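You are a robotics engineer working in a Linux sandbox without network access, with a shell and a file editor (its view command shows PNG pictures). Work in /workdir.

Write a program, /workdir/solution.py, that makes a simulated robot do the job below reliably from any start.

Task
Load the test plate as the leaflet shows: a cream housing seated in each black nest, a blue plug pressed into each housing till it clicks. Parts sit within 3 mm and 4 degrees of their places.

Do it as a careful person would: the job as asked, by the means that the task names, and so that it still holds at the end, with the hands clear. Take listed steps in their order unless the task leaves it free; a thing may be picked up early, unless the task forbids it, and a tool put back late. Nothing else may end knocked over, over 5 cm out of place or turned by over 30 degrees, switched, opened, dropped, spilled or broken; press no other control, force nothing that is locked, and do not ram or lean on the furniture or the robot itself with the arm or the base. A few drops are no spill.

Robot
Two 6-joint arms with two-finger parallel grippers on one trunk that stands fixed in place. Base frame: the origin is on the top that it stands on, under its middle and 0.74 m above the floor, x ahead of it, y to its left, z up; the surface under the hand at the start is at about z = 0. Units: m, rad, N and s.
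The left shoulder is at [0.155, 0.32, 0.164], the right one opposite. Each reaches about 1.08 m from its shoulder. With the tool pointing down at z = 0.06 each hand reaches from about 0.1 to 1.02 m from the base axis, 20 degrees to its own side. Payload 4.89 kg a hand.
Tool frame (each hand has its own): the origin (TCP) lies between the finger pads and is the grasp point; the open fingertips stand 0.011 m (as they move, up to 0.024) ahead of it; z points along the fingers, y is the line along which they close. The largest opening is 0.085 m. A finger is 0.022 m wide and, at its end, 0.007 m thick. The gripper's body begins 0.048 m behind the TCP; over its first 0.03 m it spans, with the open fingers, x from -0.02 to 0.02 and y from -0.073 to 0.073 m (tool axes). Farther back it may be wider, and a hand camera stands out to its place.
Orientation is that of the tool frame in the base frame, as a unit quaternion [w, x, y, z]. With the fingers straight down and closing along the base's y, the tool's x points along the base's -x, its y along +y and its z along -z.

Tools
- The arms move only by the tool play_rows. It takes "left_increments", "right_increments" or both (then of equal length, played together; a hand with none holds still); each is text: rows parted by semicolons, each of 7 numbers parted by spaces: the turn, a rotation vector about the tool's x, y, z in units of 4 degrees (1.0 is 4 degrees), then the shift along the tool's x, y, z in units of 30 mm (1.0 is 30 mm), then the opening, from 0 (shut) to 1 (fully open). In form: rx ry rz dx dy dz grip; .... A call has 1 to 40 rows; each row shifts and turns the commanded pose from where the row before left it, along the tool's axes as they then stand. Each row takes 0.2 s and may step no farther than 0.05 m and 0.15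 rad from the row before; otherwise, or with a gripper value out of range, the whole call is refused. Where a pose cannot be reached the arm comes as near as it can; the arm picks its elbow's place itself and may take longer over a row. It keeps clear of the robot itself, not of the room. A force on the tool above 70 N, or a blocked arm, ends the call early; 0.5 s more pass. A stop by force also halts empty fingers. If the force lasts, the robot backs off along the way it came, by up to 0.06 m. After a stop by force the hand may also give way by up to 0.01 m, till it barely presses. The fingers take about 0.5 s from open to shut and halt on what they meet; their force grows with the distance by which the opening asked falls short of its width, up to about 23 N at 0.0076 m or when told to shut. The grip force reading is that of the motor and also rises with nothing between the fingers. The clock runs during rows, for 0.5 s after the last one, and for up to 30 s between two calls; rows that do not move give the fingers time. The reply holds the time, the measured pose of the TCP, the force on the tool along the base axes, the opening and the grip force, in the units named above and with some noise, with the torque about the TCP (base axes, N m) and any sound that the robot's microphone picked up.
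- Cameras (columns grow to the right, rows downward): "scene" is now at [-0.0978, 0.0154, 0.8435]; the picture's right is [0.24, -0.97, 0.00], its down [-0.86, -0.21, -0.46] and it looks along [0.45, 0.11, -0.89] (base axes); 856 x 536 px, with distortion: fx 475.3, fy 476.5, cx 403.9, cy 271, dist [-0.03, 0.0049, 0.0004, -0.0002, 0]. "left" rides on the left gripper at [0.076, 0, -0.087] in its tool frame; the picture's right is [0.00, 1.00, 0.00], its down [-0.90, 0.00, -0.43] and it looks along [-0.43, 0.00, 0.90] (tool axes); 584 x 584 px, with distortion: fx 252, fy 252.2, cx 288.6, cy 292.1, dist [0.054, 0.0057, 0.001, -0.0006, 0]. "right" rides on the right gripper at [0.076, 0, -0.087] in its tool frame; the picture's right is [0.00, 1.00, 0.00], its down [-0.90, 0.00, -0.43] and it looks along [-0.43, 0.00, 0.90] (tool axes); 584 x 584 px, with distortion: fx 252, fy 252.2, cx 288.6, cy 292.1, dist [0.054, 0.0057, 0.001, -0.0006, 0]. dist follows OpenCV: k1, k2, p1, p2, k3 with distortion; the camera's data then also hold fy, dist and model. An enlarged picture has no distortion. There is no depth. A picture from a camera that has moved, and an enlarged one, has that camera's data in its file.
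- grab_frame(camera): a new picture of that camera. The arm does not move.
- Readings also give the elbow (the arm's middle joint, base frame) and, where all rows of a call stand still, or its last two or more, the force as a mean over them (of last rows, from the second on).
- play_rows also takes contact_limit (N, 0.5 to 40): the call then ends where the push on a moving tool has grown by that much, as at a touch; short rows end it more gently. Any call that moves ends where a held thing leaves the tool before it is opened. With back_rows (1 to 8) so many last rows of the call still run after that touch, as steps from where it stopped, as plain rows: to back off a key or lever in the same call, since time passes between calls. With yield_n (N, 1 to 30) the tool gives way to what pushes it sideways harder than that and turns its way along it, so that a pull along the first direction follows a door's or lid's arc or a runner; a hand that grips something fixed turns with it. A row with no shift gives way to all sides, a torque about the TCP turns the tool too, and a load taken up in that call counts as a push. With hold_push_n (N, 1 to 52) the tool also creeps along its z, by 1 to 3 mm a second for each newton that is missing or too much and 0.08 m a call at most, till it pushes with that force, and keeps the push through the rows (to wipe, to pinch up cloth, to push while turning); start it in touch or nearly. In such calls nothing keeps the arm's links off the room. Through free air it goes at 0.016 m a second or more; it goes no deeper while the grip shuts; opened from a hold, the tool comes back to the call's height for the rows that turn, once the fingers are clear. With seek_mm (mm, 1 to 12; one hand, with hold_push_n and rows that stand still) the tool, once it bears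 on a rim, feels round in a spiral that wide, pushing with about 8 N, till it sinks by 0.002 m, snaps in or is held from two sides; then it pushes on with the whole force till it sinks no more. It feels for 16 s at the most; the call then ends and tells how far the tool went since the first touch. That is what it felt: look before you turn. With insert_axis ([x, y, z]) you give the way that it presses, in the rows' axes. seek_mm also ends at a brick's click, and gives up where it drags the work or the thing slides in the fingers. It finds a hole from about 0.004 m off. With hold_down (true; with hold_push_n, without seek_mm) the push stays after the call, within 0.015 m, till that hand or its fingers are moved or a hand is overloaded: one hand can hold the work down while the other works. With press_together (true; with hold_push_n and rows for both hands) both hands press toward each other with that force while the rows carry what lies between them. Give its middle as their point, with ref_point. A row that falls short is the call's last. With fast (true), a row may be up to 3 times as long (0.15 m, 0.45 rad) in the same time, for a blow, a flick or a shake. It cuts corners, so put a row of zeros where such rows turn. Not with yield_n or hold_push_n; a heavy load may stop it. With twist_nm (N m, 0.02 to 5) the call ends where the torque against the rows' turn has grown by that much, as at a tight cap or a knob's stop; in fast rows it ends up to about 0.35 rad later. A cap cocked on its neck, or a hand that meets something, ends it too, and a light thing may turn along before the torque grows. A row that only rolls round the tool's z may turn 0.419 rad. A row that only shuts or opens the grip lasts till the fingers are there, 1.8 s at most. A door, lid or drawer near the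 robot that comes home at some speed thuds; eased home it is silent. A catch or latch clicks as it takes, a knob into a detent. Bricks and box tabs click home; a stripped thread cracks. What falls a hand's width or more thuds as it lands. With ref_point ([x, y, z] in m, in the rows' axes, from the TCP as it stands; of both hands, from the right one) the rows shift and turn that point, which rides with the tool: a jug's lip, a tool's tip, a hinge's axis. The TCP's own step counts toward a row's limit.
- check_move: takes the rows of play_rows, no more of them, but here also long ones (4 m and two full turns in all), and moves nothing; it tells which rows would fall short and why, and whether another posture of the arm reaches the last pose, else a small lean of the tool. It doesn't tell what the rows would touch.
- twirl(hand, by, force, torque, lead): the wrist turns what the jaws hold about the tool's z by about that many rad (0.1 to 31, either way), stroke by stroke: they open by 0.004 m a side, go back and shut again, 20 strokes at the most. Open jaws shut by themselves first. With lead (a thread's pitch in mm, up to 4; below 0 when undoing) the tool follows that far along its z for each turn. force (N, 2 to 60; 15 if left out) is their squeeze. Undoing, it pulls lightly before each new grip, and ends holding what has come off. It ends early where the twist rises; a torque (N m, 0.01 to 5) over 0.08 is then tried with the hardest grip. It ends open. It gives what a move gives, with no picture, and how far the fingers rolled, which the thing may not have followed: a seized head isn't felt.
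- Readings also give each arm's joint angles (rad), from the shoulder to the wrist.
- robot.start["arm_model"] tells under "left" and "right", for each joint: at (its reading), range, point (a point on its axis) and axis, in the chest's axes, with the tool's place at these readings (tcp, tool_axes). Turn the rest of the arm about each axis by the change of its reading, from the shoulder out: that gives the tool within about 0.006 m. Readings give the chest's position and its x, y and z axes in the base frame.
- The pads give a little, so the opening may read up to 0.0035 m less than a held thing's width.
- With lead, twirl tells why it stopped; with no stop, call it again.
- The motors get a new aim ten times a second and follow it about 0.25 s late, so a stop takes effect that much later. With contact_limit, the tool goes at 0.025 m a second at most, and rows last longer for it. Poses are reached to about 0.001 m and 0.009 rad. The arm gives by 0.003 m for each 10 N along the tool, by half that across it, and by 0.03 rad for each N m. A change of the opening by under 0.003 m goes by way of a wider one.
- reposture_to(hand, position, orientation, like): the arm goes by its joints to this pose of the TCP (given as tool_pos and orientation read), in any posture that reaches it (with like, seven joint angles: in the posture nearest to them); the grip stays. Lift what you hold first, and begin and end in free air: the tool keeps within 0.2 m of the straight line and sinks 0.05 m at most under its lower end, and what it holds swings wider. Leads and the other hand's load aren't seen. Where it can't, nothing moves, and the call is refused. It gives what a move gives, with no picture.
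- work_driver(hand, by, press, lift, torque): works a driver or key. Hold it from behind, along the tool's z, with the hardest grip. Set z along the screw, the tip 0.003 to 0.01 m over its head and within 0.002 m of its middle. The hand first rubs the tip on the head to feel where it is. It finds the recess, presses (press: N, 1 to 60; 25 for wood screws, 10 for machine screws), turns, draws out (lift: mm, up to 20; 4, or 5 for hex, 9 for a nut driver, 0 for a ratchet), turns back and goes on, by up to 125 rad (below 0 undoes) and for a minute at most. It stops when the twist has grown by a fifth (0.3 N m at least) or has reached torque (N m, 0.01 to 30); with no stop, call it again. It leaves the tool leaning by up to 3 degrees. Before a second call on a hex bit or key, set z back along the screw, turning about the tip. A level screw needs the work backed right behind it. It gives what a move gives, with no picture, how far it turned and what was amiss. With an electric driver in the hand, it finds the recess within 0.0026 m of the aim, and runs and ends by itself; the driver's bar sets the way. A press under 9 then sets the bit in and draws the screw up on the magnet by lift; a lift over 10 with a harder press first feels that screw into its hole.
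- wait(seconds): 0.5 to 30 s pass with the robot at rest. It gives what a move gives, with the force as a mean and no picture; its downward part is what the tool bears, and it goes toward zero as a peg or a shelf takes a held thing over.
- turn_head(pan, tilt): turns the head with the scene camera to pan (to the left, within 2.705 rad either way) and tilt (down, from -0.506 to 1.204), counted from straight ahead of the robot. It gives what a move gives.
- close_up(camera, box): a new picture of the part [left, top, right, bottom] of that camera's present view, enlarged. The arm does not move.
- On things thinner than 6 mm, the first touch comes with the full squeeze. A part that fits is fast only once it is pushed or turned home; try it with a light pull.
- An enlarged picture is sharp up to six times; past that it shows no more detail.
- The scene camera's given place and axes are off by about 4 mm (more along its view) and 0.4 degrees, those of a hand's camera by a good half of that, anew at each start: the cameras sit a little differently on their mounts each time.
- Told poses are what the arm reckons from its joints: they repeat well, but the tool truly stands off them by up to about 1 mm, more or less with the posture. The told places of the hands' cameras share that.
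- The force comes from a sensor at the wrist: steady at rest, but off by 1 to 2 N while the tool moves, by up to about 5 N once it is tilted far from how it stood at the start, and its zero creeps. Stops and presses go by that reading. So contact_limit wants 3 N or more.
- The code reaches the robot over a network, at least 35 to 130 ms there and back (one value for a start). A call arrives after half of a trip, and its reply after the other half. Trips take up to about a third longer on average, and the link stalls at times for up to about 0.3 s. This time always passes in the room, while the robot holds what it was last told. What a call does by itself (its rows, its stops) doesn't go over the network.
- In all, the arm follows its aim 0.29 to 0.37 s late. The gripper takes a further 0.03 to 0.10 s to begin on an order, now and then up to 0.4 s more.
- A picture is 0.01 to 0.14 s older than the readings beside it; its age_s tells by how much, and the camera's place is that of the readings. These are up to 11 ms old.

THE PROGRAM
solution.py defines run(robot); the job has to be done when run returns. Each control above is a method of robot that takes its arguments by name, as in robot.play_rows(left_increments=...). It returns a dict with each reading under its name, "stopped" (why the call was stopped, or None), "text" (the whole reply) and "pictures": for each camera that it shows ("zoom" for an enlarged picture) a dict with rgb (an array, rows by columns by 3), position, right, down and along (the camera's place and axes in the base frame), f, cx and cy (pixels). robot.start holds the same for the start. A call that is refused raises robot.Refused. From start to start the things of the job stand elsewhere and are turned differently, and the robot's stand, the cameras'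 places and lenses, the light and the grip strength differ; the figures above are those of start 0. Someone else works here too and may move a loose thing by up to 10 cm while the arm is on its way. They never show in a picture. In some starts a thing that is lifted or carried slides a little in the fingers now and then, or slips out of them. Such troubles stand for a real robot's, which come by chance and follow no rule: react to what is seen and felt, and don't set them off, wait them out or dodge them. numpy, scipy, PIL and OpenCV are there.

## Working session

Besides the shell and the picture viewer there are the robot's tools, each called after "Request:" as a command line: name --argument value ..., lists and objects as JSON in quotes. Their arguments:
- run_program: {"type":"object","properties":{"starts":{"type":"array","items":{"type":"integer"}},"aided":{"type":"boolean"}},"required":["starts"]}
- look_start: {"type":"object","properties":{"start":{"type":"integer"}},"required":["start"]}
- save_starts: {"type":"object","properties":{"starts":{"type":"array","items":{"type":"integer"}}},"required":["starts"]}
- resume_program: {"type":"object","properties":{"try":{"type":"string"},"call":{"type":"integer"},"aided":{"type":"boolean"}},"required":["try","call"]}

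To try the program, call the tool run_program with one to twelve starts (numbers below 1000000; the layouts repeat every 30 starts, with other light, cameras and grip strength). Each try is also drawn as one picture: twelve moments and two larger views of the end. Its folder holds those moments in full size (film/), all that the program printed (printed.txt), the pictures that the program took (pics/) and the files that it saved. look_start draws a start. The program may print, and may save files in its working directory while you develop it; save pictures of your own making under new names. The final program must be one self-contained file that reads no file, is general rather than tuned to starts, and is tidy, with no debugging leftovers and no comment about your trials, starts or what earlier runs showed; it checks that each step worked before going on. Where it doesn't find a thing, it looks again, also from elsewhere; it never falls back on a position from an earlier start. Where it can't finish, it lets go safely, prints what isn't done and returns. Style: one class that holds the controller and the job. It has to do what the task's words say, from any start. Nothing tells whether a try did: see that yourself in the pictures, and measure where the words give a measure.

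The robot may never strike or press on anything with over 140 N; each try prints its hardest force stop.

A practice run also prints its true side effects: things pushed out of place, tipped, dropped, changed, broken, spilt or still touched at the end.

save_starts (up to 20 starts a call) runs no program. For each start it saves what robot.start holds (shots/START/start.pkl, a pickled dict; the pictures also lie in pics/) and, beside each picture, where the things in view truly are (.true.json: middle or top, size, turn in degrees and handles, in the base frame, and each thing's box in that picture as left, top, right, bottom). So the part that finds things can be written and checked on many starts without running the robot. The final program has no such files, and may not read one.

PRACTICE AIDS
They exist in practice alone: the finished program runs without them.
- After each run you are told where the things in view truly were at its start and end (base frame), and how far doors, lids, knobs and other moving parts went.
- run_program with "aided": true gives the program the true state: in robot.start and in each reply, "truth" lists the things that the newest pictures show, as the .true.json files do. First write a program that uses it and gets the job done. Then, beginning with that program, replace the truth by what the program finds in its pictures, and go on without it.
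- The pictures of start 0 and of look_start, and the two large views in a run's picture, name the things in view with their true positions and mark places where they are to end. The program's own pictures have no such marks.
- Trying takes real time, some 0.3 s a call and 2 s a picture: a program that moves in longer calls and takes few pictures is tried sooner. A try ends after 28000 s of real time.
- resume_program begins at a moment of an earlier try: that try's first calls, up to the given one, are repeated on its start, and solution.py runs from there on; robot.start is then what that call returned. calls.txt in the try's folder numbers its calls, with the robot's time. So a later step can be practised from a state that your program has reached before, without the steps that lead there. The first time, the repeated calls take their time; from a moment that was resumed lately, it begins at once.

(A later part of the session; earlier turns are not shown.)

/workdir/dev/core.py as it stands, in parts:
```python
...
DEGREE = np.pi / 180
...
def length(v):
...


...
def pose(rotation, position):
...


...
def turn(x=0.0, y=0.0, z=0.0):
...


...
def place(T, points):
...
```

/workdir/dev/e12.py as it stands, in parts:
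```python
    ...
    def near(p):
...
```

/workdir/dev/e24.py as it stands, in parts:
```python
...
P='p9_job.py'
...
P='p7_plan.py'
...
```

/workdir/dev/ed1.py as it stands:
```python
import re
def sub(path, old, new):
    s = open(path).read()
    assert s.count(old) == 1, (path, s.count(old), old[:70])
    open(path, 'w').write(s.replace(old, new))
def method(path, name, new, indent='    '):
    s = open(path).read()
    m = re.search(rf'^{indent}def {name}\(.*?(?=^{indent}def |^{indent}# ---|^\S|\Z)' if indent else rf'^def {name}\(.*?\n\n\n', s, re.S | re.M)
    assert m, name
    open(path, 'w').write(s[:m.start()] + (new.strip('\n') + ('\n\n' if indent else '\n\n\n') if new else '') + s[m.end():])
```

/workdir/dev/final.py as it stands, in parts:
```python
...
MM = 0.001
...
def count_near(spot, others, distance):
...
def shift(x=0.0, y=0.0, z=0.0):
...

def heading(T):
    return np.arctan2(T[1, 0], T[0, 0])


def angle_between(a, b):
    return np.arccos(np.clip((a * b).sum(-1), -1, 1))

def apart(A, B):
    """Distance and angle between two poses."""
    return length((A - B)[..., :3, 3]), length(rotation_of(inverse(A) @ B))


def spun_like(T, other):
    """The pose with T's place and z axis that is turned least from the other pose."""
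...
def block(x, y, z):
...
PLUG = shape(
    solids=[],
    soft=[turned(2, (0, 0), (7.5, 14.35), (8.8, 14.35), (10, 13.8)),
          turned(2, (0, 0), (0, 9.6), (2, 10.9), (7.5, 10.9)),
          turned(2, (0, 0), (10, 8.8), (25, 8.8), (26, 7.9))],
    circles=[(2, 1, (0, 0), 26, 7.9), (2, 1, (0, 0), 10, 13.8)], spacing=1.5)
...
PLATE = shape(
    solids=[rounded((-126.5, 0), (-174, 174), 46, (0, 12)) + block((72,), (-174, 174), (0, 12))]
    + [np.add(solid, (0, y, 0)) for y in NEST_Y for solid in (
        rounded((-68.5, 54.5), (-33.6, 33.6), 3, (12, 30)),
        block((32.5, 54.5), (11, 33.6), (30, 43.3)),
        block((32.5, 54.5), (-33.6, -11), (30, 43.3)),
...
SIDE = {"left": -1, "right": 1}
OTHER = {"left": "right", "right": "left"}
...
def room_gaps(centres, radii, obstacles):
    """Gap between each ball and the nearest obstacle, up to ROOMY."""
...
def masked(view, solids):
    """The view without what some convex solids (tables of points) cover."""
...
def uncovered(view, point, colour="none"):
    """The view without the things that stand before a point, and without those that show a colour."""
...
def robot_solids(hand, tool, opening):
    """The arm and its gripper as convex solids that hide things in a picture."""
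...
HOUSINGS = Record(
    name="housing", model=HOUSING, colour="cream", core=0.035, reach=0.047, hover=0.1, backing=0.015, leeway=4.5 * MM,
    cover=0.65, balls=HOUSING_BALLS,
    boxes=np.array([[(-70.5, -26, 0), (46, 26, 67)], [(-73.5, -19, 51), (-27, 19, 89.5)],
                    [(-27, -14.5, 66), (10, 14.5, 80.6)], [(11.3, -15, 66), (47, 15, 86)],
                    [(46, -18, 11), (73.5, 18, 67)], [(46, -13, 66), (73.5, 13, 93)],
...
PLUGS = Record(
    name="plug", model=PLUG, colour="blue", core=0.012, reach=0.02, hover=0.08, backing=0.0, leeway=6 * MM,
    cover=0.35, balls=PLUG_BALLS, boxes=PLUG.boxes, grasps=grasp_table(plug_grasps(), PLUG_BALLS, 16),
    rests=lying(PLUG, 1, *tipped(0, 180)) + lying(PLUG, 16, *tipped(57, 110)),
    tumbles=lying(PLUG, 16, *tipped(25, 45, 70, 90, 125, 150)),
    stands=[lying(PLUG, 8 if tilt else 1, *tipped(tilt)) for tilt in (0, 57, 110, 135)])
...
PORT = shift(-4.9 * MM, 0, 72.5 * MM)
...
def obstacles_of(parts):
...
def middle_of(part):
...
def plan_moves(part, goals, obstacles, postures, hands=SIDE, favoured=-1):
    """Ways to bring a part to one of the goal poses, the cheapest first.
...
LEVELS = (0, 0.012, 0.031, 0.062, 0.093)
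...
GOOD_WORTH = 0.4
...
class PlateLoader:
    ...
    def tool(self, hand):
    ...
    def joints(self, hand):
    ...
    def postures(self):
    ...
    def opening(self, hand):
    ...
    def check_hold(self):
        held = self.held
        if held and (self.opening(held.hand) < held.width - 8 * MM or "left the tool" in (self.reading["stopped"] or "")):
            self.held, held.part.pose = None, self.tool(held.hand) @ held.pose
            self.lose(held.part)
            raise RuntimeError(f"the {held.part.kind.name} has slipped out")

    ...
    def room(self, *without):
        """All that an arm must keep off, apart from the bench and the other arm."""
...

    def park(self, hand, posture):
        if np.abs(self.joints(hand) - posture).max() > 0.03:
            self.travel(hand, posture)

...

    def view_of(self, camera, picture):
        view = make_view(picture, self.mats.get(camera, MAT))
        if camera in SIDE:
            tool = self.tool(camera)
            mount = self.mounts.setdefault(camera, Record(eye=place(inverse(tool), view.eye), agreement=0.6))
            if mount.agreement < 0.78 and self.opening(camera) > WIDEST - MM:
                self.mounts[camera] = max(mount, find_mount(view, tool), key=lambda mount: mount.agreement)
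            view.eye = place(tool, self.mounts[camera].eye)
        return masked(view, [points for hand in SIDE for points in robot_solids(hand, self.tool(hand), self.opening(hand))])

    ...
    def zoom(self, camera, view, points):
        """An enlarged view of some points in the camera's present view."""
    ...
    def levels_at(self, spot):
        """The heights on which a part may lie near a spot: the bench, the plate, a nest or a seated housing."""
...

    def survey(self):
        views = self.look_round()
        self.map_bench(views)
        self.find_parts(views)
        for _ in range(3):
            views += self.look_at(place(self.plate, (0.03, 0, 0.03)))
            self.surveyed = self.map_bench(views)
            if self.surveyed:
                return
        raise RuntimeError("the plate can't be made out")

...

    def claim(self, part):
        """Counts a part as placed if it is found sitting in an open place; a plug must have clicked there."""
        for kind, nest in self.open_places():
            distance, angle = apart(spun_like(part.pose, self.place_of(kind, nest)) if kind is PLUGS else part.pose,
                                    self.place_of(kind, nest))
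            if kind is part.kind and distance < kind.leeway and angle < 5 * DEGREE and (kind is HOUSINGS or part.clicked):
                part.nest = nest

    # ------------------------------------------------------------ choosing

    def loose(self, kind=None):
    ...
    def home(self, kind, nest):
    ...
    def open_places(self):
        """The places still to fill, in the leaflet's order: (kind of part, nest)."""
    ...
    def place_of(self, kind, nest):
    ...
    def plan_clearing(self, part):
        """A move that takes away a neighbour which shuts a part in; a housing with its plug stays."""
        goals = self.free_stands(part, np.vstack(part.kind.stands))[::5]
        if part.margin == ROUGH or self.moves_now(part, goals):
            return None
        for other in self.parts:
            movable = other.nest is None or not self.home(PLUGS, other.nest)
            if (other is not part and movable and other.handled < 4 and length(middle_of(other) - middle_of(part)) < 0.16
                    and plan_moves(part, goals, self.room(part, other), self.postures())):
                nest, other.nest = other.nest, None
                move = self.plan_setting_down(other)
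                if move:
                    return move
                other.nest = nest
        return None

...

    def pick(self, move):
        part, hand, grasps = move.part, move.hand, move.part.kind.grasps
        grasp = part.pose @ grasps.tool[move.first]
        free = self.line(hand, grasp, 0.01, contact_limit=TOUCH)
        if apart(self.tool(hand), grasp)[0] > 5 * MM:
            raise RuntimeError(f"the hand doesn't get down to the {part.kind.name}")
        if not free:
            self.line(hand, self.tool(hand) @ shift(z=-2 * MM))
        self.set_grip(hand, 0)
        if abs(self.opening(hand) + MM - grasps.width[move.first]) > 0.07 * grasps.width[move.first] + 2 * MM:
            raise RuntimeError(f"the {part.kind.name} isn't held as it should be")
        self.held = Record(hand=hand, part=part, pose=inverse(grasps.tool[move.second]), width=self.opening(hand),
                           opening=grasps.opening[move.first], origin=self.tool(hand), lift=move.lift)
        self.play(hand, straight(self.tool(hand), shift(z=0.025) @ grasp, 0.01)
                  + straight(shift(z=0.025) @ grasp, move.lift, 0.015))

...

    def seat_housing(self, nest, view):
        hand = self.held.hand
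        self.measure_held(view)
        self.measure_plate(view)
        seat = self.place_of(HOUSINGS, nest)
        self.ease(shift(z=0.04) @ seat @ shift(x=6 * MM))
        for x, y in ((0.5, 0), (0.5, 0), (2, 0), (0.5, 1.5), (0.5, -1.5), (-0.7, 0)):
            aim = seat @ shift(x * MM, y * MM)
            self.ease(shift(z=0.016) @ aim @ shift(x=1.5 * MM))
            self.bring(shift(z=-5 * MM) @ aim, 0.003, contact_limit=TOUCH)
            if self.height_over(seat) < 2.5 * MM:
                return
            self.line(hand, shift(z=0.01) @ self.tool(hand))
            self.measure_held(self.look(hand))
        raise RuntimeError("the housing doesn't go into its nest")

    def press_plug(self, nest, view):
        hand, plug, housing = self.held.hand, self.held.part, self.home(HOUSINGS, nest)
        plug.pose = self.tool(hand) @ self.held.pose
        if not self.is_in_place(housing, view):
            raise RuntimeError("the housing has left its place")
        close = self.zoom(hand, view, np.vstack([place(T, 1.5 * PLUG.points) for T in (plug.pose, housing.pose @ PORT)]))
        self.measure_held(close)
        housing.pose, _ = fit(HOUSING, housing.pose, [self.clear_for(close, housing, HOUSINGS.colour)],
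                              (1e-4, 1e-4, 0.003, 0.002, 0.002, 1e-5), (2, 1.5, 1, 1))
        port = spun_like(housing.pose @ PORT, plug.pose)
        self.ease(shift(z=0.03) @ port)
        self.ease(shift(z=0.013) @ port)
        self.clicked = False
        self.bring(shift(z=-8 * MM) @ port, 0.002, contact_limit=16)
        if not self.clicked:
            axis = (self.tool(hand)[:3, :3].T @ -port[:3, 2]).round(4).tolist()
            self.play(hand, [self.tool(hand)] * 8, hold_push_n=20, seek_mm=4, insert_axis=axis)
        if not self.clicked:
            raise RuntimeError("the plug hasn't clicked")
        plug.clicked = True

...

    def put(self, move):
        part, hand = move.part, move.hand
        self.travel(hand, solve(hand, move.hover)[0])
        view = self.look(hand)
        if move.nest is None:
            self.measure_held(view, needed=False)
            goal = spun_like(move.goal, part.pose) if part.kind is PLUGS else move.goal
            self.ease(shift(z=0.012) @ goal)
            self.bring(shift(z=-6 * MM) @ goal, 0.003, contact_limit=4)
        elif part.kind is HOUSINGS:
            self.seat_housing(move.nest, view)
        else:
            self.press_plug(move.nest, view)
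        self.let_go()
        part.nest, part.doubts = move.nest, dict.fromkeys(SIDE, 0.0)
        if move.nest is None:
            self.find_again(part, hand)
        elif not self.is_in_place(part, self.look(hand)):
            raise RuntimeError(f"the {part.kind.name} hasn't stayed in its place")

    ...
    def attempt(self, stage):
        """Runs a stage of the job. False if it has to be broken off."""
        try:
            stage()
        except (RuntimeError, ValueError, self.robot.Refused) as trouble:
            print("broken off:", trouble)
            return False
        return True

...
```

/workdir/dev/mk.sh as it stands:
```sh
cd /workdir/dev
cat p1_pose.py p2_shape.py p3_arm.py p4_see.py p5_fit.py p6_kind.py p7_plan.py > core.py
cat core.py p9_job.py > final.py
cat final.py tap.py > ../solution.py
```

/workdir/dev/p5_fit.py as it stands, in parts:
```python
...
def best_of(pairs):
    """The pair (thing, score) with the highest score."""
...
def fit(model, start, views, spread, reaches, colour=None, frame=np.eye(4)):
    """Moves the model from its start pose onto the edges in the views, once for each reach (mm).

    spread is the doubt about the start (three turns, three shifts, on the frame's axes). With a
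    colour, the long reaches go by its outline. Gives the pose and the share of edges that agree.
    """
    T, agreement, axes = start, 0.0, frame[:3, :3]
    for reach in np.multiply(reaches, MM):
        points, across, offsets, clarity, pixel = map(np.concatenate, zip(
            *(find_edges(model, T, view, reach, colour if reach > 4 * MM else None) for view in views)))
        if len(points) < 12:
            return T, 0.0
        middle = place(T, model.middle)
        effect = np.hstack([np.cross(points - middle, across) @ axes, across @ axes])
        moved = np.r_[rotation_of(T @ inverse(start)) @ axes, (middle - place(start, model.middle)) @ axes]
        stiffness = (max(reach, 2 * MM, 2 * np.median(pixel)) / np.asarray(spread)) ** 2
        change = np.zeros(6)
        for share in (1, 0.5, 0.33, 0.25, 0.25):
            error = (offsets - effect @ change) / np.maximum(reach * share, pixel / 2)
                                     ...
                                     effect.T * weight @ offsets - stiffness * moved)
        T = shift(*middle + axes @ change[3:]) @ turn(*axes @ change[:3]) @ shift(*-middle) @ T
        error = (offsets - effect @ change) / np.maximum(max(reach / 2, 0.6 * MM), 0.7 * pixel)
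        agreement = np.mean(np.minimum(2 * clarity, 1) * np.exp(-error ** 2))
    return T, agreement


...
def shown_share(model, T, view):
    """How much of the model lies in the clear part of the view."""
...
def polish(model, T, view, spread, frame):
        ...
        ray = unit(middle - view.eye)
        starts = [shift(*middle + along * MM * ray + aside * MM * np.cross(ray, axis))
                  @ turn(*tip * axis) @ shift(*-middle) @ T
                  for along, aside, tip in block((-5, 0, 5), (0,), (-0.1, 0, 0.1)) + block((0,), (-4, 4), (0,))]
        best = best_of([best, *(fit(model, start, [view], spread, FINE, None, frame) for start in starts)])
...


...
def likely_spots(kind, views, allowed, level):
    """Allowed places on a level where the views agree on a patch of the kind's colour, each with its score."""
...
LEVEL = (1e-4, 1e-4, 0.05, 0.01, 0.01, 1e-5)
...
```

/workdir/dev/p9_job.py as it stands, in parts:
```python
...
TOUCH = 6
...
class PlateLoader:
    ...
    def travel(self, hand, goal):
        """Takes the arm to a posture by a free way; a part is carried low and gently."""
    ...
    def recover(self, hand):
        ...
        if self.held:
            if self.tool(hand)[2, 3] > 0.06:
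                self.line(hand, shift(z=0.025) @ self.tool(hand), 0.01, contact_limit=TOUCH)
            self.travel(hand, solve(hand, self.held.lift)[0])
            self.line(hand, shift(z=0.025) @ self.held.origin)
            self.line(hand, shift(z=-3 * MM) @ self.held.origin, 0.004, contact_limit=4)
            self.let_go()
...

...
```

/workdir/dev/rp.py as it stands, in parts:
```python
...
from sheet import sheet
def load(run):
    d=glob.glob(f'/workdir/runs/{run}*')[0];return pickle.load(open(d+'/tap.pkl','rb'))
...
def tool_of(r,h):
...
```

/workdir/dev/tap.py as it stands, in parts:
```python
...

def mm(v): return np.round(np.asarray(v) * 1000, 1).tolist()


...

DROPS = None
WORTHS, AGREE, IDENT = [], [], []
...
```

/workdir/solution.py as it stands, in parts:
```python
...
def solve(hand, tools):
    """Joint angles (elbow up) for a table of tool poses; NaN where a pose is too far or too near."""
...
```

```bash
cd /workdir/dev; cat > w3.py <<'E'
exec(open('rp.py').read())
import os
OK=[];BAD=[]
for d in sorted(glob.glob('/workdir/runs/0[23]*')):
    if not os.path.exists(d+'/tap.pkl'): continue
    try: L=pickle.load(open(d+'/tap.pkl','rb'))
    except Exception: continue
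    prev=None
    for i,(n,a,r) in enumerate(L):
        if 'right_tool_pos' not in r: continue
        if n=='play_rows' and 'right_increments' in a and prev is not None:
            rows=np.array([[float(v) for v in x.split()] for x in a['right_increments'].split(';')])
            T=tool_of(prev,'right');P=[]
            for w in rows:
                T=T@pose(turn(*w[:3]*4*DEGREE)[:3,:3],w[3:6]*0.03);P.append(T)
            if 'would meet' in r['text']:
                line=[l for l in r['text'].split('\n') if 'would meet' in l][0]
                k=int(line.split('(row ')[1].split(':')[0])
                BAD.append((P[k-1],r['right_opening'],d[14:],i));OK+=[(p,r['right_opening'],d[14:],i) for p in P[:k-1]]
            elif not r['stopped'] and 'out of reach' not in r['text']:
                OK+=[(p,r['right_opening'],d[14:],i) for p in P]
        prev=r
OK=[o for o in OK if length(o[0][:2,3]-(0.06,0.42))<0.22 and o[0][2,3]<0.25]
pickle.dump((OK,BAD),open('guard.pkl','wb'))
def dist(T,z): 
    p=place(T,(0,0,z));return length(p-(0.06,0.42,np.clip(p[2],0,0.164)))
print(len(OK))
Z=(0,-.03,-.06,-.09,-.12,-.15,-.2)
for b in BAD: print('BAD',b[2:],b[1],[round(1000*dist(b[0],z)) for z in Z])
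OK.sort(key=lambda o:min(dist(o[0],z) for z in Z))
seen=set()
for b in OK[:200]:
    if b[2:] in seen: continue
    seen.add(b[2:]);print('ok ',b[2:],b[1],[round(1000*dist(b[0],z)) for z in Z])
    if len(seen)>22: break
E
python w3.py
```

```text
2412
BAD ('025_start41', 120) 0.0457 [235, 238, 244, 254, 266, 282, 312]
BAD ('025_start41', 123) 0.0457 [235, 238, 244, 254, 266, 282, 312]
BAD ('025_start41', 125) 0.0706 [275, 283, 294, 307, 322, 340, 372]
BAD ('025_start41', 129) 0.0853 [290, 295, 304, 315, 328, 343, 373]
BAD ('025_start41', 132) 0.0454 [295, 299, 306, 316, 328, 343, 371]
BAD ('025_start41', 134) 0.0706 [292, 298, 307, 318, 332, 347, 377]
BAD ('025_start41', 138) 0.0454 [294, 299, 306, 317, 330, 345, 374]
BAD ('025_start41', 140) 0.0706 [290, 297, 307, 319, 334, 350, 382]
BAD ('025_start41', 141) 0.0706 [292, 299, 309, 321, 336, 352, 383]
BAD ('025_start41', 145) 0.0454 [337, 343, 352, 364, 377, 392, 421]
BAD ('025_start41', 147) 0.0706 [347, 356, 367, 380, 395, 412, 443]
BAD ('025_start41', 150) 0.0853 [350, 359, 370, 383, 398, 414, 445]
BAD ('025_start41', 152) 0.0853 [350, 360, 372, 385, 401, 418, 450]
BAD ('025_start41', 154) 0.0853 [350, 360, 372, 385, 401, 418, 450]
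BAD ('025_start41', 155) 0.0853 [350, 360, 372, 385, 401, 418, 450]
BAD ('025_start41', 157) 0.0454 [336, 341, 349, 359, 371, 385, 412]
BAD ('025_start41', 161) 0.0853 [349, 359, 371, 384, 400, 417, 449]
BAD ('025_start41', 162) 0.0853 [349, 359, 371, 384, 400, 417, 449]
BAD ('025_start45', 22) 0.0853 [406, 427, 448, 470, 493, 517, 558]
BAD ('025_start45', 23) 0.0853 [412, 433, 454, 477, 500, 524, 565]
BAD ('025_start45', 24) 0.0853 [412, 433, 454, 476, 500, 524, 565]
BAD ('025_start45', 25) 0.0853 [412, 433, 454, 476, 500, 524, 565]
BAD ('025_start45', 26) 0.0853 [412, 433, 454, 476, 500, 524, 565]
BAD ('025_start45', 27) 0.0853 [412, 433, 454, 476, 500, 524, 565]
BAD ('025_start45', 28) 0.0853 [412, 433, 454, 476, 500, 524, 565]
BAD ('025_start45', 29) 0.0853 [412, 433, 454, 476, 500, 524, 565]
BAD ('025_start45', 30) 0.0853 [412, 433, 454, 476, 500, 524, 565]
BAD ('025_start45', 31) 0.0853 [412, 433, 454, 476, 500, 524, 565]
BAD ('025_start45', 32) 0.0853 [412, 433, 454, 476, 500, 524, 565]
BAD ('025_start45', 33) 0.0853 [412, 433, 454, 476, 500, 524, 565]
BAD ('025_start45', 34) 0.0853 [412, 433, 454, 476, 500, 524, 565]
BAD ('025_start45', 35) 0.0853 [412, 433, 454, 476, 500, 524, 565]
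BAD ('025_start45', 36) 0.0853 [412, 433, 454, 476, 500, 524, 565]
BAD ('025_start45', 37) 0.0853 [412, 433, 454, 476, 500, 524, 565]
BAD ('025_start45', 38) 0.0853 [412, 433, 454, 476, 500, 524, 565]
BAD ('025_start45', 39) 0.0853 [412, 433, 454, 476, 500, 524, 565]
BAD ('025_start45', 40) 0.0853 [412, 433, 454, 476, 500, 524, 565]
BAD ('025_start45', 41) 0.0853 [412, 433, 454, 476, 500, 524, 565]
BAD ('025_start45', 42) 0.0853 [412, 433, 454, 476, 500, 524, 565]
BAD ('025_start45', 43) 0.0853 [412, 433, 454, 476, 500, 524, 565]
BAD ('025_start45', 44) 0.0853 [412, 433, 454, 476, 500, 524, 565]
BAD ('025_start45', 45) 0.0853 [412, 433, 454, 476, 500, 524, 565]
BAD ('025_start45', 46) 0.0853 [412, 433, 454, 476, 500, 524, 565]
BAD ('025_start45', 47) 0.0853 [412, 433, 454, 476, 500, 524, 565]
BAD ('025_start45', 48) 0.0853 [412, 433, 454, 476, 500, 524, 565]
BAD ('025_start45', 49) 0.0853 [412, 433, 454, 476, 500, 524, 565]
BAD ('025_start45', 50) 0.0853 [412, 433, 454, 476, 500, 524, 565]
BAD ('025_start45', 51) 0.0853 [412, 433, 454, 476, 500, 524, 565]
BAD ('025_start45', 52) 0.0853 [412, 433, 454, 476, 500, 524, 565]
BAD ('029_start55', 102) 0.0452 [134, 138, 142, 146, 151, 160, 186]
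BAD ('029_start71', 122) 0.0453 [131, 141, 150, 160, 171, 186, 217]
BAD ('029_start71', 136) 0.045 [128, 135, 141, 148, 155, 166, 193]
BAD ('029_start71', 146) 0.045 [131, 138, 145, 153, 162, 175, 205]
BAD ('032_start85', 109) 0.0451 [134, 138, 142, 146, 151, 161, 187]
BAD ('033_start101', 102) 0.0452 [130, 140, 150, 160, 171, 186, 217]
BAD ('033_start101', 113) 0.018 [124, 136, 148, 161, 173, 188, 220]
BAD ('033_start101', 114) 0.018 [113, 125, 137, 150, 162, 177, 209]
BAD ('033_start101', 115) 0.018 [124, 136, 148, 160, 174, 191, 225]
BAD ('033_start101', 125) 0.0456 [127, 134, 141, 148, 156, 170, 200]
ok  ('033_start101', 139) 0.018 [123, 132, 141, 150, 159, 169, 195]
ok  ('033_start101', 140) 0.018 [123, 132, 141, 150, 159, 170, 198]
ok  ('033_start101', 138) 0.0456 [123, 132, 141, 150, 159, 169, 195]
ok  ('033_start101', 111) 0.0452 [124, 136, 148, 161, 173, 186, 215]
ok  ('033_start101', 117) 0.0456 [124, 136, 148, 161, 173, 186, 214]
ok  ('033_start101', 113) 0.018 [124, 136, 149, 161, 174, 187, 217]
ok  ('024_start41', 231) 0.018 [125, 133, 142, 153, 168, 186, 223]
ok  ('033_start101', 112) 0.018 [125, 137, 149, 161, 173, 186, 215]
ok  ('024_start41', 229) 0.018 [126, 135, 145, 155, 164, 175, 202]
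ok  ('029_start71', 158) 0.018 [126, 134, 143, 151, 160, 174, 204]
ok  ('029_start71', 156) 0.045 [126, 134, 143, 151, 159, 169, 194]
ok  ('024_start41', 230) 0.018 [126, 135, 145, 154, 164, 176, 205]
ok  ('024_start41', 228) 0.0454 [126, 135, 145, 154, 164, 175, 201]
ok  ('033_start101', 141) 0.018 [126, 135, 144, 154, 169, 188, 225]
ok  ('029_start71', 157) 0.018 [127, 135, 143, 152, 160, 170, 195]
ok  ('033_start101', 126) 0.0704 [128, 135, 142, 149, 158, 173, 204]
ok  ('033_start101', 125) 0.0456 [130, 136, 143, 150, 160, 175, 207]
ok  ('033_start101', 118) 0.0456 [130, 142, 154, 166, 179, 193, 223]
ok  ('029_start71', 137) 0.0 [130, 136, 143, 150, 157, 170, 199]
ok  ('029_start71', 138) 0.0248 [130, 136, 143, 150, 157, 170, 199]
ok  ('029_start71', 136) 0.045 [130, 137, 143, 150, 158, 170, 199]
ok  ('029_start71', 159) 0.018 [130, 139, 147, 157, 171, 188, 224]
ok  ('033_start101', 127) 0.0704 [132, 138, 145, 153, 165, 181, 215]
```

```bash
cd /workdir/dev; for f in p1_pose p2_shape p3_arm p4_see p5_fit p6_kind p7_plan p9_job; do awk -v f=$f 'length>120{print f":"NR": "$0}' $f.py; done; cat > lint.py <<'E'
import ast,re,collections
src=open('final.py').read();t=ast.parse(src)
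words=collections.Counter(re.findall(r'[A-Za-z_]\w*',src))
for n in ast.walk(t):
    if isinstance(n,ast.FunctionDef) and words[n.name]<2: print('unused def',n.name)
    if isinstance(n,ast.FunctionDef):
        names=collections.Counter(x.id for x in ast.walk(n) if isinstance(x,ast.Name) and isinstance(x.ctx,ast.Load))
        for a in n.args.args:
            if a.arg!='self' and not names[a.arg]: print('unused arg',n.name,a.arg)
        for x in ast.walk(n):
            if isinstance(x,ast.Name) and isinstance(x.ctx,ast.Store) and not names[x.id] and x.id!='_': print('unused var',n.name,x.id)
for n in t.body:
    if isinstance(n,ast.Assign):
        for x in ast.walk(n.targets[0]):
            if isinstance(x,ast.Name) and words[x.id]<2: print('unused const',x.id)
    if isinstance(n,(ast.Import,ast.ImportFrom)):
        for a in n.names:
            if words[(a.asname or a.name)]<2: print('unused import',a.name)
for n in ast.walk(t):
    if isinstance(n,ast.keyword) and n.arg and words[n.arg]<2: print('kw once',n.arg)
print('no doc:',[n.name for n in ast.walk(t) if isinstance(n,ast.FunctionDef) and not ast.get_docstring(n) and n.end_lineno-n.lineno>7])
print(len(re.findall(r'\n\n\n\n',src)), 'long', sum(len(l)>120 for l in src.split('\n')))
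E
python lint.py; python -m pyflakes final.py; python -m pycodestyle --version; grep -rl check_move /workdir/runs/*/calls.txt | head -3
```

```text
p4_see:101:     pad = block((-11.5, 11.5), (half - 0.3, half + 8), (tip - 1, tip - 38)) + block((-8, 8), (half, half + 8), (tip + 1.5,))
p5_fit:168:     worth = [shown_share(model, T, uncovered(view, middle, colour)) ** 3 * np.sqrt(view.focal[0]) / length(view.eye - middle)
p5_fit:175:     return [turn(z=k * 2 * np.pi / headings) @ shift(*-place(T, model.middle)[:2], -place(T, model.points)[:, 2].min()) @ T
p5_fit:234:     starts = [shift(*middle + tool[:3, :3] @ (x * step, 0, z * step)) @ turn(*tip * tool[:3, 1]) @ shift(*-middle) @ start
p5_fit:290:     T, agreement = best_of(fit(PLATE, start @ shift(x * MM) @ turn(z=yaw * DEGREE), views, LEVEL, (10, 8, 6, 4, 3, 3, 2))
p9_job:63:         if held and (self.opening(held.hand) < held.width - 8 * MM or "left the tool" in (self.reading["stopped"] or "")):
p9_job:142:         return masked(view, [points for hand in SIDE for points in robot_solids(hand, self.tool(hand), self.opening(hand))])
p9_job:156:         return self.view_of(camera, self.robot.close_up(camera=camera, box=box.astype(int).ravel().tolist())["pictures"]["zoom"])
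p9_job:241:         return sorted([(spot, score) for level in LEVELS for spot, score in likely_spots(kind, views, self.allowed, level)
p9_job:259:                 if puzzles is not None and found[1] < GOOD_WORTH and score > 0.45 and count_near(spot, puzzles, 0.07) < 3:
p9_job:355:             if kind is part.kind and distance < kind.leeway and angle < 5 * DEGREE and (kind is HOUSINGS or part.clicked):
p9_job:378:         return [part for part in self.loose() if room_gaps(balls[:, :3], balls[:, 3], obstacles_of([part])).min() < 2 * MM]
p9_job:438:             if (other is not part and movable and other.handled < 4 and length(middle_of(other) - middle_of(part)) < 0.16
p9_job:501:             if distance < 0.02 and angle < 0.2 and np.abs(self.joints(OTHER[hand]) - move.postures[OTHER[hand]]).max() < 0.03:
p9_job:578:         close = self.zoom(hand, view, np.vstack([place(T, 1.5 * PLUG.points) for T in (plug.pose, housing.pose @ PORT)]))
unused def heading
unused def __init__
kw once reverse
kw once endpoint
kw once directed
kw once indices
kw once return_predecessors
kw once seconds
kw once keepdims
kw once hold_push_n
kw once seek_mm
kw once insert_axis
no doc: ['__init__', 'view_of', 'survey', 'pick', 'seat_housing', 'press_plug', 'put']
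0 long 15
/workdir/runs/005_start24/calls.txt
/workdir/runs/010_start84/calls.txt
python3.13: No module named pyflakes
python3.13: No module named pycodestyle
```

```bash
cd /workdir/dev; cp final.py old/final_033.py; cat > e30.py <<'E'
exec(open('ed1.py').read())
sub('p1_pose.py','''def heading(T):
    return np.arctan2(T[1, 0], T[0, 0])


''','')
sub('tap.py','''def mm(v):''','''def heading(T): return np.arctan2(T[1, 0], T[0, 0])


def mm(v):''')
sub('rp.py','''def load(run):''','''def heading(T): return np.arctan2(T[1, 0], T[0, 0])
def load(run):''')
sub('p1_pose.py','''def apart(A, B):''','''def turn_about(point, rotation):
    return shift(*point) @ turn(*rotation) @ shift(*-point)


def apart(A, B):''')
sub('p4_see.py','''    pad = block((-11.5, 11.5), (half - 0.3, half + 8), (tip - 1, tip - 38)) + block((-8, 8), (half, half + 8), (tip + 1.5,))
''','''    pad = block((-11.5, 11.5), (half - 0.3, half + 8), (tip - 1, tip - 38))
    pad += block((-8, 8), (half, half + 8), (tip + 1.5,))
''')
sub('p5_fit.py','''    worth = [shown_share(model, T, uncovered(view, middle, colour)) ** 3 * np.sqrt(view.focal[0]) / length(view.eye - middle)
             for view in views]
''','''    worth = [shown_share(model, T, uncovered(view, middle, colour)) ** 3
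             * np.sqrt(view.focal[0]) / length(view.eye - middle) for view in views]
''')
sub('p5_fit.py','''    return [turn(z=k * 2 * np.pi / headings) @ shift(*-place(T, model.middle)[:2], -place(T, model.points)[:, 2].min()) @ T
            for T in turns for k in range(headings)]
''','''    rests = [shift(*-place(T, model.middle)[:2], -place(T, model.points)[:, 2].min()) @ T for T in turns]
    return [turn(z=k * 2 * np.pi / headings) @ T for T in rests for k in range(headings)]
''')
sub('p5_fit.py','''    starts = [shift(*middle + tool[:3, :3] @ (x * step, 0, z * step)) @ turn(*tip * tool[:3, 1]) @ shift(*-middle) @ start
''','''    starts = [shift(*tool[:3, :3] @ (x * step, 0, z * step)) @ turn_about(middle, tip * tool[:3, 1]) @ start
''')
sub('p5_fit.py','''        starts = [shift(*middle + along * MM * ray + aside * MM * np.cross(ray, axis))
                  @ turn(*tip * axis) @ shift(*-middle) @ T
''','''        starts = [shift(*MM * (along * ray + aside * np.cross(ray, axis))) @ turn_about(middle, tip * axis) @ T
''')
sub('p5_fit.py','''        T = shift(*middle + axes @ change[3:]) @ turn(*axes @ change[:3]) @ shift(*-middle) @ T
''','''        T = shift(*axes @ change[3:]) @ turn_about(middle, axes @ change[:3]) @ T
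''')
sub('p5_fit.py','''    T, agreement = best_of(fit(PLATE, start @ shift(x * MM) @ turn(z=yaw * DEGREE), views, LEVEL, (10, 8, 6, 4, 3, 3, 2))
                           for x, yaw in itertools.product((-8, 0, 8), (-4, 0, 4)))
''','''    starts = [start @ shift(x * MM) @ turn(z=yaw * DEGREE) for x in (-8, 0, 8) for yaw in (-4, 0, 4)]
    T, agreement = best_of(fit(PLATE, T, views, LEVEL, (10, 8, 6, 4, 3, 3, 2)) for T in starts)
''')
J='p9_job.py'
sub(J,'''        held = self.held
        if held and (self.opening(held.hand) < held.width - 8 * MM or "left the tool" in (self.reading["stopped"] or "")):
''','''        held, stopped = self.held, self.reading["stopped"] or ""
        if held and (self.opening(held.hand) < held.width - 8 * MM or "left the tool" in stopped):
''')
sub(J,'''    def view_of(self, camera, picture):
''','''    def view_of(self, camera, picture):
        """A picture as a view without the robot; a hand's camera is placed by the sight of its own fingers."""
''')
sub(J,'''        return masked(view, [points for hand in SIDE for points in robot_solids(hand, self.tool(hand), self.opening(hand))])
''','''        return masked(view, [points for hand in SIDE
                             for points in robot_solids(hand, self.tool(hand), self.opening(hand))])
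''')
sub(J,'''        return self.view_of(camera, self.robot.close_up(camera=camera, box=box.astype(int).ravel().tolist())["pictures"]["zoom"])
''','''        reply = self.robot.close_up(camera=camera, box=box.astype(int).ravel().tolist())
        return self.view_of(camera, reply["pictures"]["zoom"])
''')
sub(J,'''        return sorted([(spot, score) for level in LEVELS for spot, score in likely_spots(kind, views, self.allowed, level)
                       if level in self.levels_at(spot)], key=lambda pair: -pair[1])
''','''        spots = [(spot, score) for level in LEVELS for spot, score in likely_spots(kind, views, self.allowed, level)
                 if level in self.levels_at(spot)]
        return sorted(spots, key=lambda pair: -pair[1])
''')
sub(J,'''                if puzzles is not None and found[1] < GOOD_WORTH and score > 0.45 and count_near(spot, puzzles, 0.07) < 3:
''','''                puzzling = found[1] < GOOD_WORTH and score > 0.45
                if puzzling and puzzles is not None and count_near(spot, puzzles, 0.07) < 3:
''')
method(J,'claim','''    def claim(self, part):
        """Counts a part as placed if it is found sitting in an open place; a plug must have clicked there."""
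        for kind, nest in self.open_places():
            if kind is part.kind and (kind is HOUSINGS or part.clicked):
                aim = self.place_of(kind, nest)
                distance, angle = apart(spun_like(part.pose, aim) if kind is PLUGS else part.pose, aim)
                if distance < kind.leeway and angle < 5 * DEGREE:
                    part.nest = nest
''')
sub(J,'''        return [part for part in self.loose() if room_gaps(balls[:, :3], balls[:, 3], obstacles_of([part])).min() < 2 * MM]
''','''        return [part for part in self.loose()
                if room_gaps(balls[:, :3], balls[:, 3], obstacles_of([part])).min() < 2 * MM]
''')
sub(J,'''            movable = other.nest is None or not self.home(PLUGS, other.nest)
            if (other is not part and movable and other.handled < 4 and length(middle_of(other) - middle_of(part)) < 0.16
                    and plan_moves(part, goals, self.room(part, other), self.postures())):
''','''            near = other is not part and length(middle_of(other) - middle_of(part)) < 0.16
            movable = other.handled < 4 and (other.nest is None or not self.home(PLUGS, other.nest))
            if near and movable and plan_moves(part, goals, self.room(part, other), self.postures()):
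''')
sub(J,'''            if distance < 0.02 and angle < 0.2 and np.abs(self.joints(OTHER[hand]) - move.postures[OTHER[hand]]).max() < 0.03:
''','''            if distance < 0.02 and angle < 0.2 and self.stands_in(OTHER[hand], move.postures[OTHER[hand]]):
''')
sub(J,'''    def park(self, hand, posture):
        if np.abs(self.joints(hand) - posture).max() > 0.03:
''','''    def stands_in(self, hand, posture):
        return np.abs(self.joints(hand) - posture).max() < 0.03

    def park(self, hand, posture):
        if not self.stands_in(hand, posture):
''')
sub(J,'''        close = self.zoom(hand, view, np.vstack([place(T, 1.5 * PLUG.points) for T in (plug.pose, housing.pose @ PORT)]))
''','''        points = np.vstack([place(T, 1.5 * PLUG.points) for T in (plug.pose, housing.pose @ PORT)])
        close = self.zoom(hand, view, points)
''')
sub(J,'''    def survey(self):
''','''    def survey(self):
        """Maps the bench and finds the parts; the plate is then measured from near."""
''')
sub(J,'''    def pick(self, move):
''','''    def pick(self, move):
        """Goes down to the part, grips it, checks the grip by its width and lifts it."""
''')
sub(J,'''    def seat_housing(self, nest, view):
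''','''    def seat_housing(self, nest, view):
        """Lowers the housing till it touches; if it stands high, it is measured again and tried a little aside."""
''')
sub(J,'''    def press_plug(self, nest, view):
''','''    def press_plug(self, nest, view):
        """Lines the plug up with the housing's port and presses till it clicks, feeling round if it doesn't."""
''')
sub(J,'''    def put(self, move):
''','''    def put(self, move):
        """Carries the held part to its nest or its new stand, lets go and looks whether it stays there."""
''')
sub(J,'''        except (RuntimeError, ValueError, self.robot.Refused) as trouble:''','''        except Exception as trouble:''')
E
python e30.py && sh mk.sh && python lint.py; grep -n "check_move" -A3 /workdir/runs/010_start84/calls.txt | cut -c1-400 | head -12; cat /workdir/runs/010_start84/printed.txt | cut -c1-400 | head -20
```

```text
unused def __init__
kw once reverse
kw once endpoint
kw once directed
kw once indices
kw once return_predecessors
kw once seconds
kw once keepdims
kw once hold_push_n
kw once seek_mm
kw once insert_axis
no doc: ['__init__']
0 long 0
4:4 6.0 s check_move
5:5 6.1 s check_move
6:6 6.2 s check_move
7:7 6.3 s check_move
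8:8 6.4 s check_move
9:9 6.5 s check_move
10:10 6.6 s check_move
11:11 6.7 s check_move
12:12 6.8 s check_move
13:13 6.9 s check_move
14:14 7.0 s check_move
15:15 7.1 s check_move
[ 0.20215495 -0.063       0.08875572] [0.65274791 0.03274456 2.21693836 1.88757276 1.30629203 0.60407104]
[ 0.171      -0.08707397  0.07753903] [ 0.61632664 -0.3156437   2.71327233  2.62542527  1.26217032 -0.91890368]
[ 0.171      -0.1369049   0.08643264] [ 0.02789061 -1.01638389  2.87258318  1.87727897  0.92372875 -1.53583865]
Traceback (most recent call last):
  File "solution.py", line 132, in run
    T=lookat(e,c,dn);print(T[:3,3],ik(h,T));d.joint(h,T);d.shot(h,'plug',c,.03)
                                            ~~~~~~~^^^^^
  File "solution.py", line 67, in joint
    assert q1 is not None and (q1>LO).all() and (q1<HI).all(),q1
           ^^^^^^^^^^^^^^^^^^^^^^^^^^^^^^^^^^^^^^^^^^^^^^^^^^
AssertionError: [ 0.02789061 -1.01638389  2.87258318  1.87727897  0.92372875 -1.53583865]
```

```bash
cd /workdir/dev; cat > e31.py <<'E'
exec(open('ed1.py').read())
J='p9_job.py'
sub(J,'''            if self.tool(hand)[2, 3] > 0.06:
                self.line(hand, shift(z=0.025) @ self.tool(hand), 0.01, contact_limit=TOUCH)
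            self.travel(hand, solve(hand, self.held.lift)[0])
            self.line(hand, shift(z=0.025) @ self.held.origin)
''','''            if apart(self.tool(hand), self.held.origin)[0] > 0.03:
                self.line(hand, shift(z=0.025) @ self.tool(hand), 0.01, contact_limit=TOUCH)
                self.travel(hand, solve(hand, self.held.lift)[0])
                self.line(hand, shift(z=0.025) @ self.held.origin)
''')
sub('tap.py',"DROPS = None","DROPS = (2, ['housing', 'plug'])")
E
python e31.py && sh mk.sh && python -c "exec(open('../solution.py').read())"
```

```text
(no output)
```

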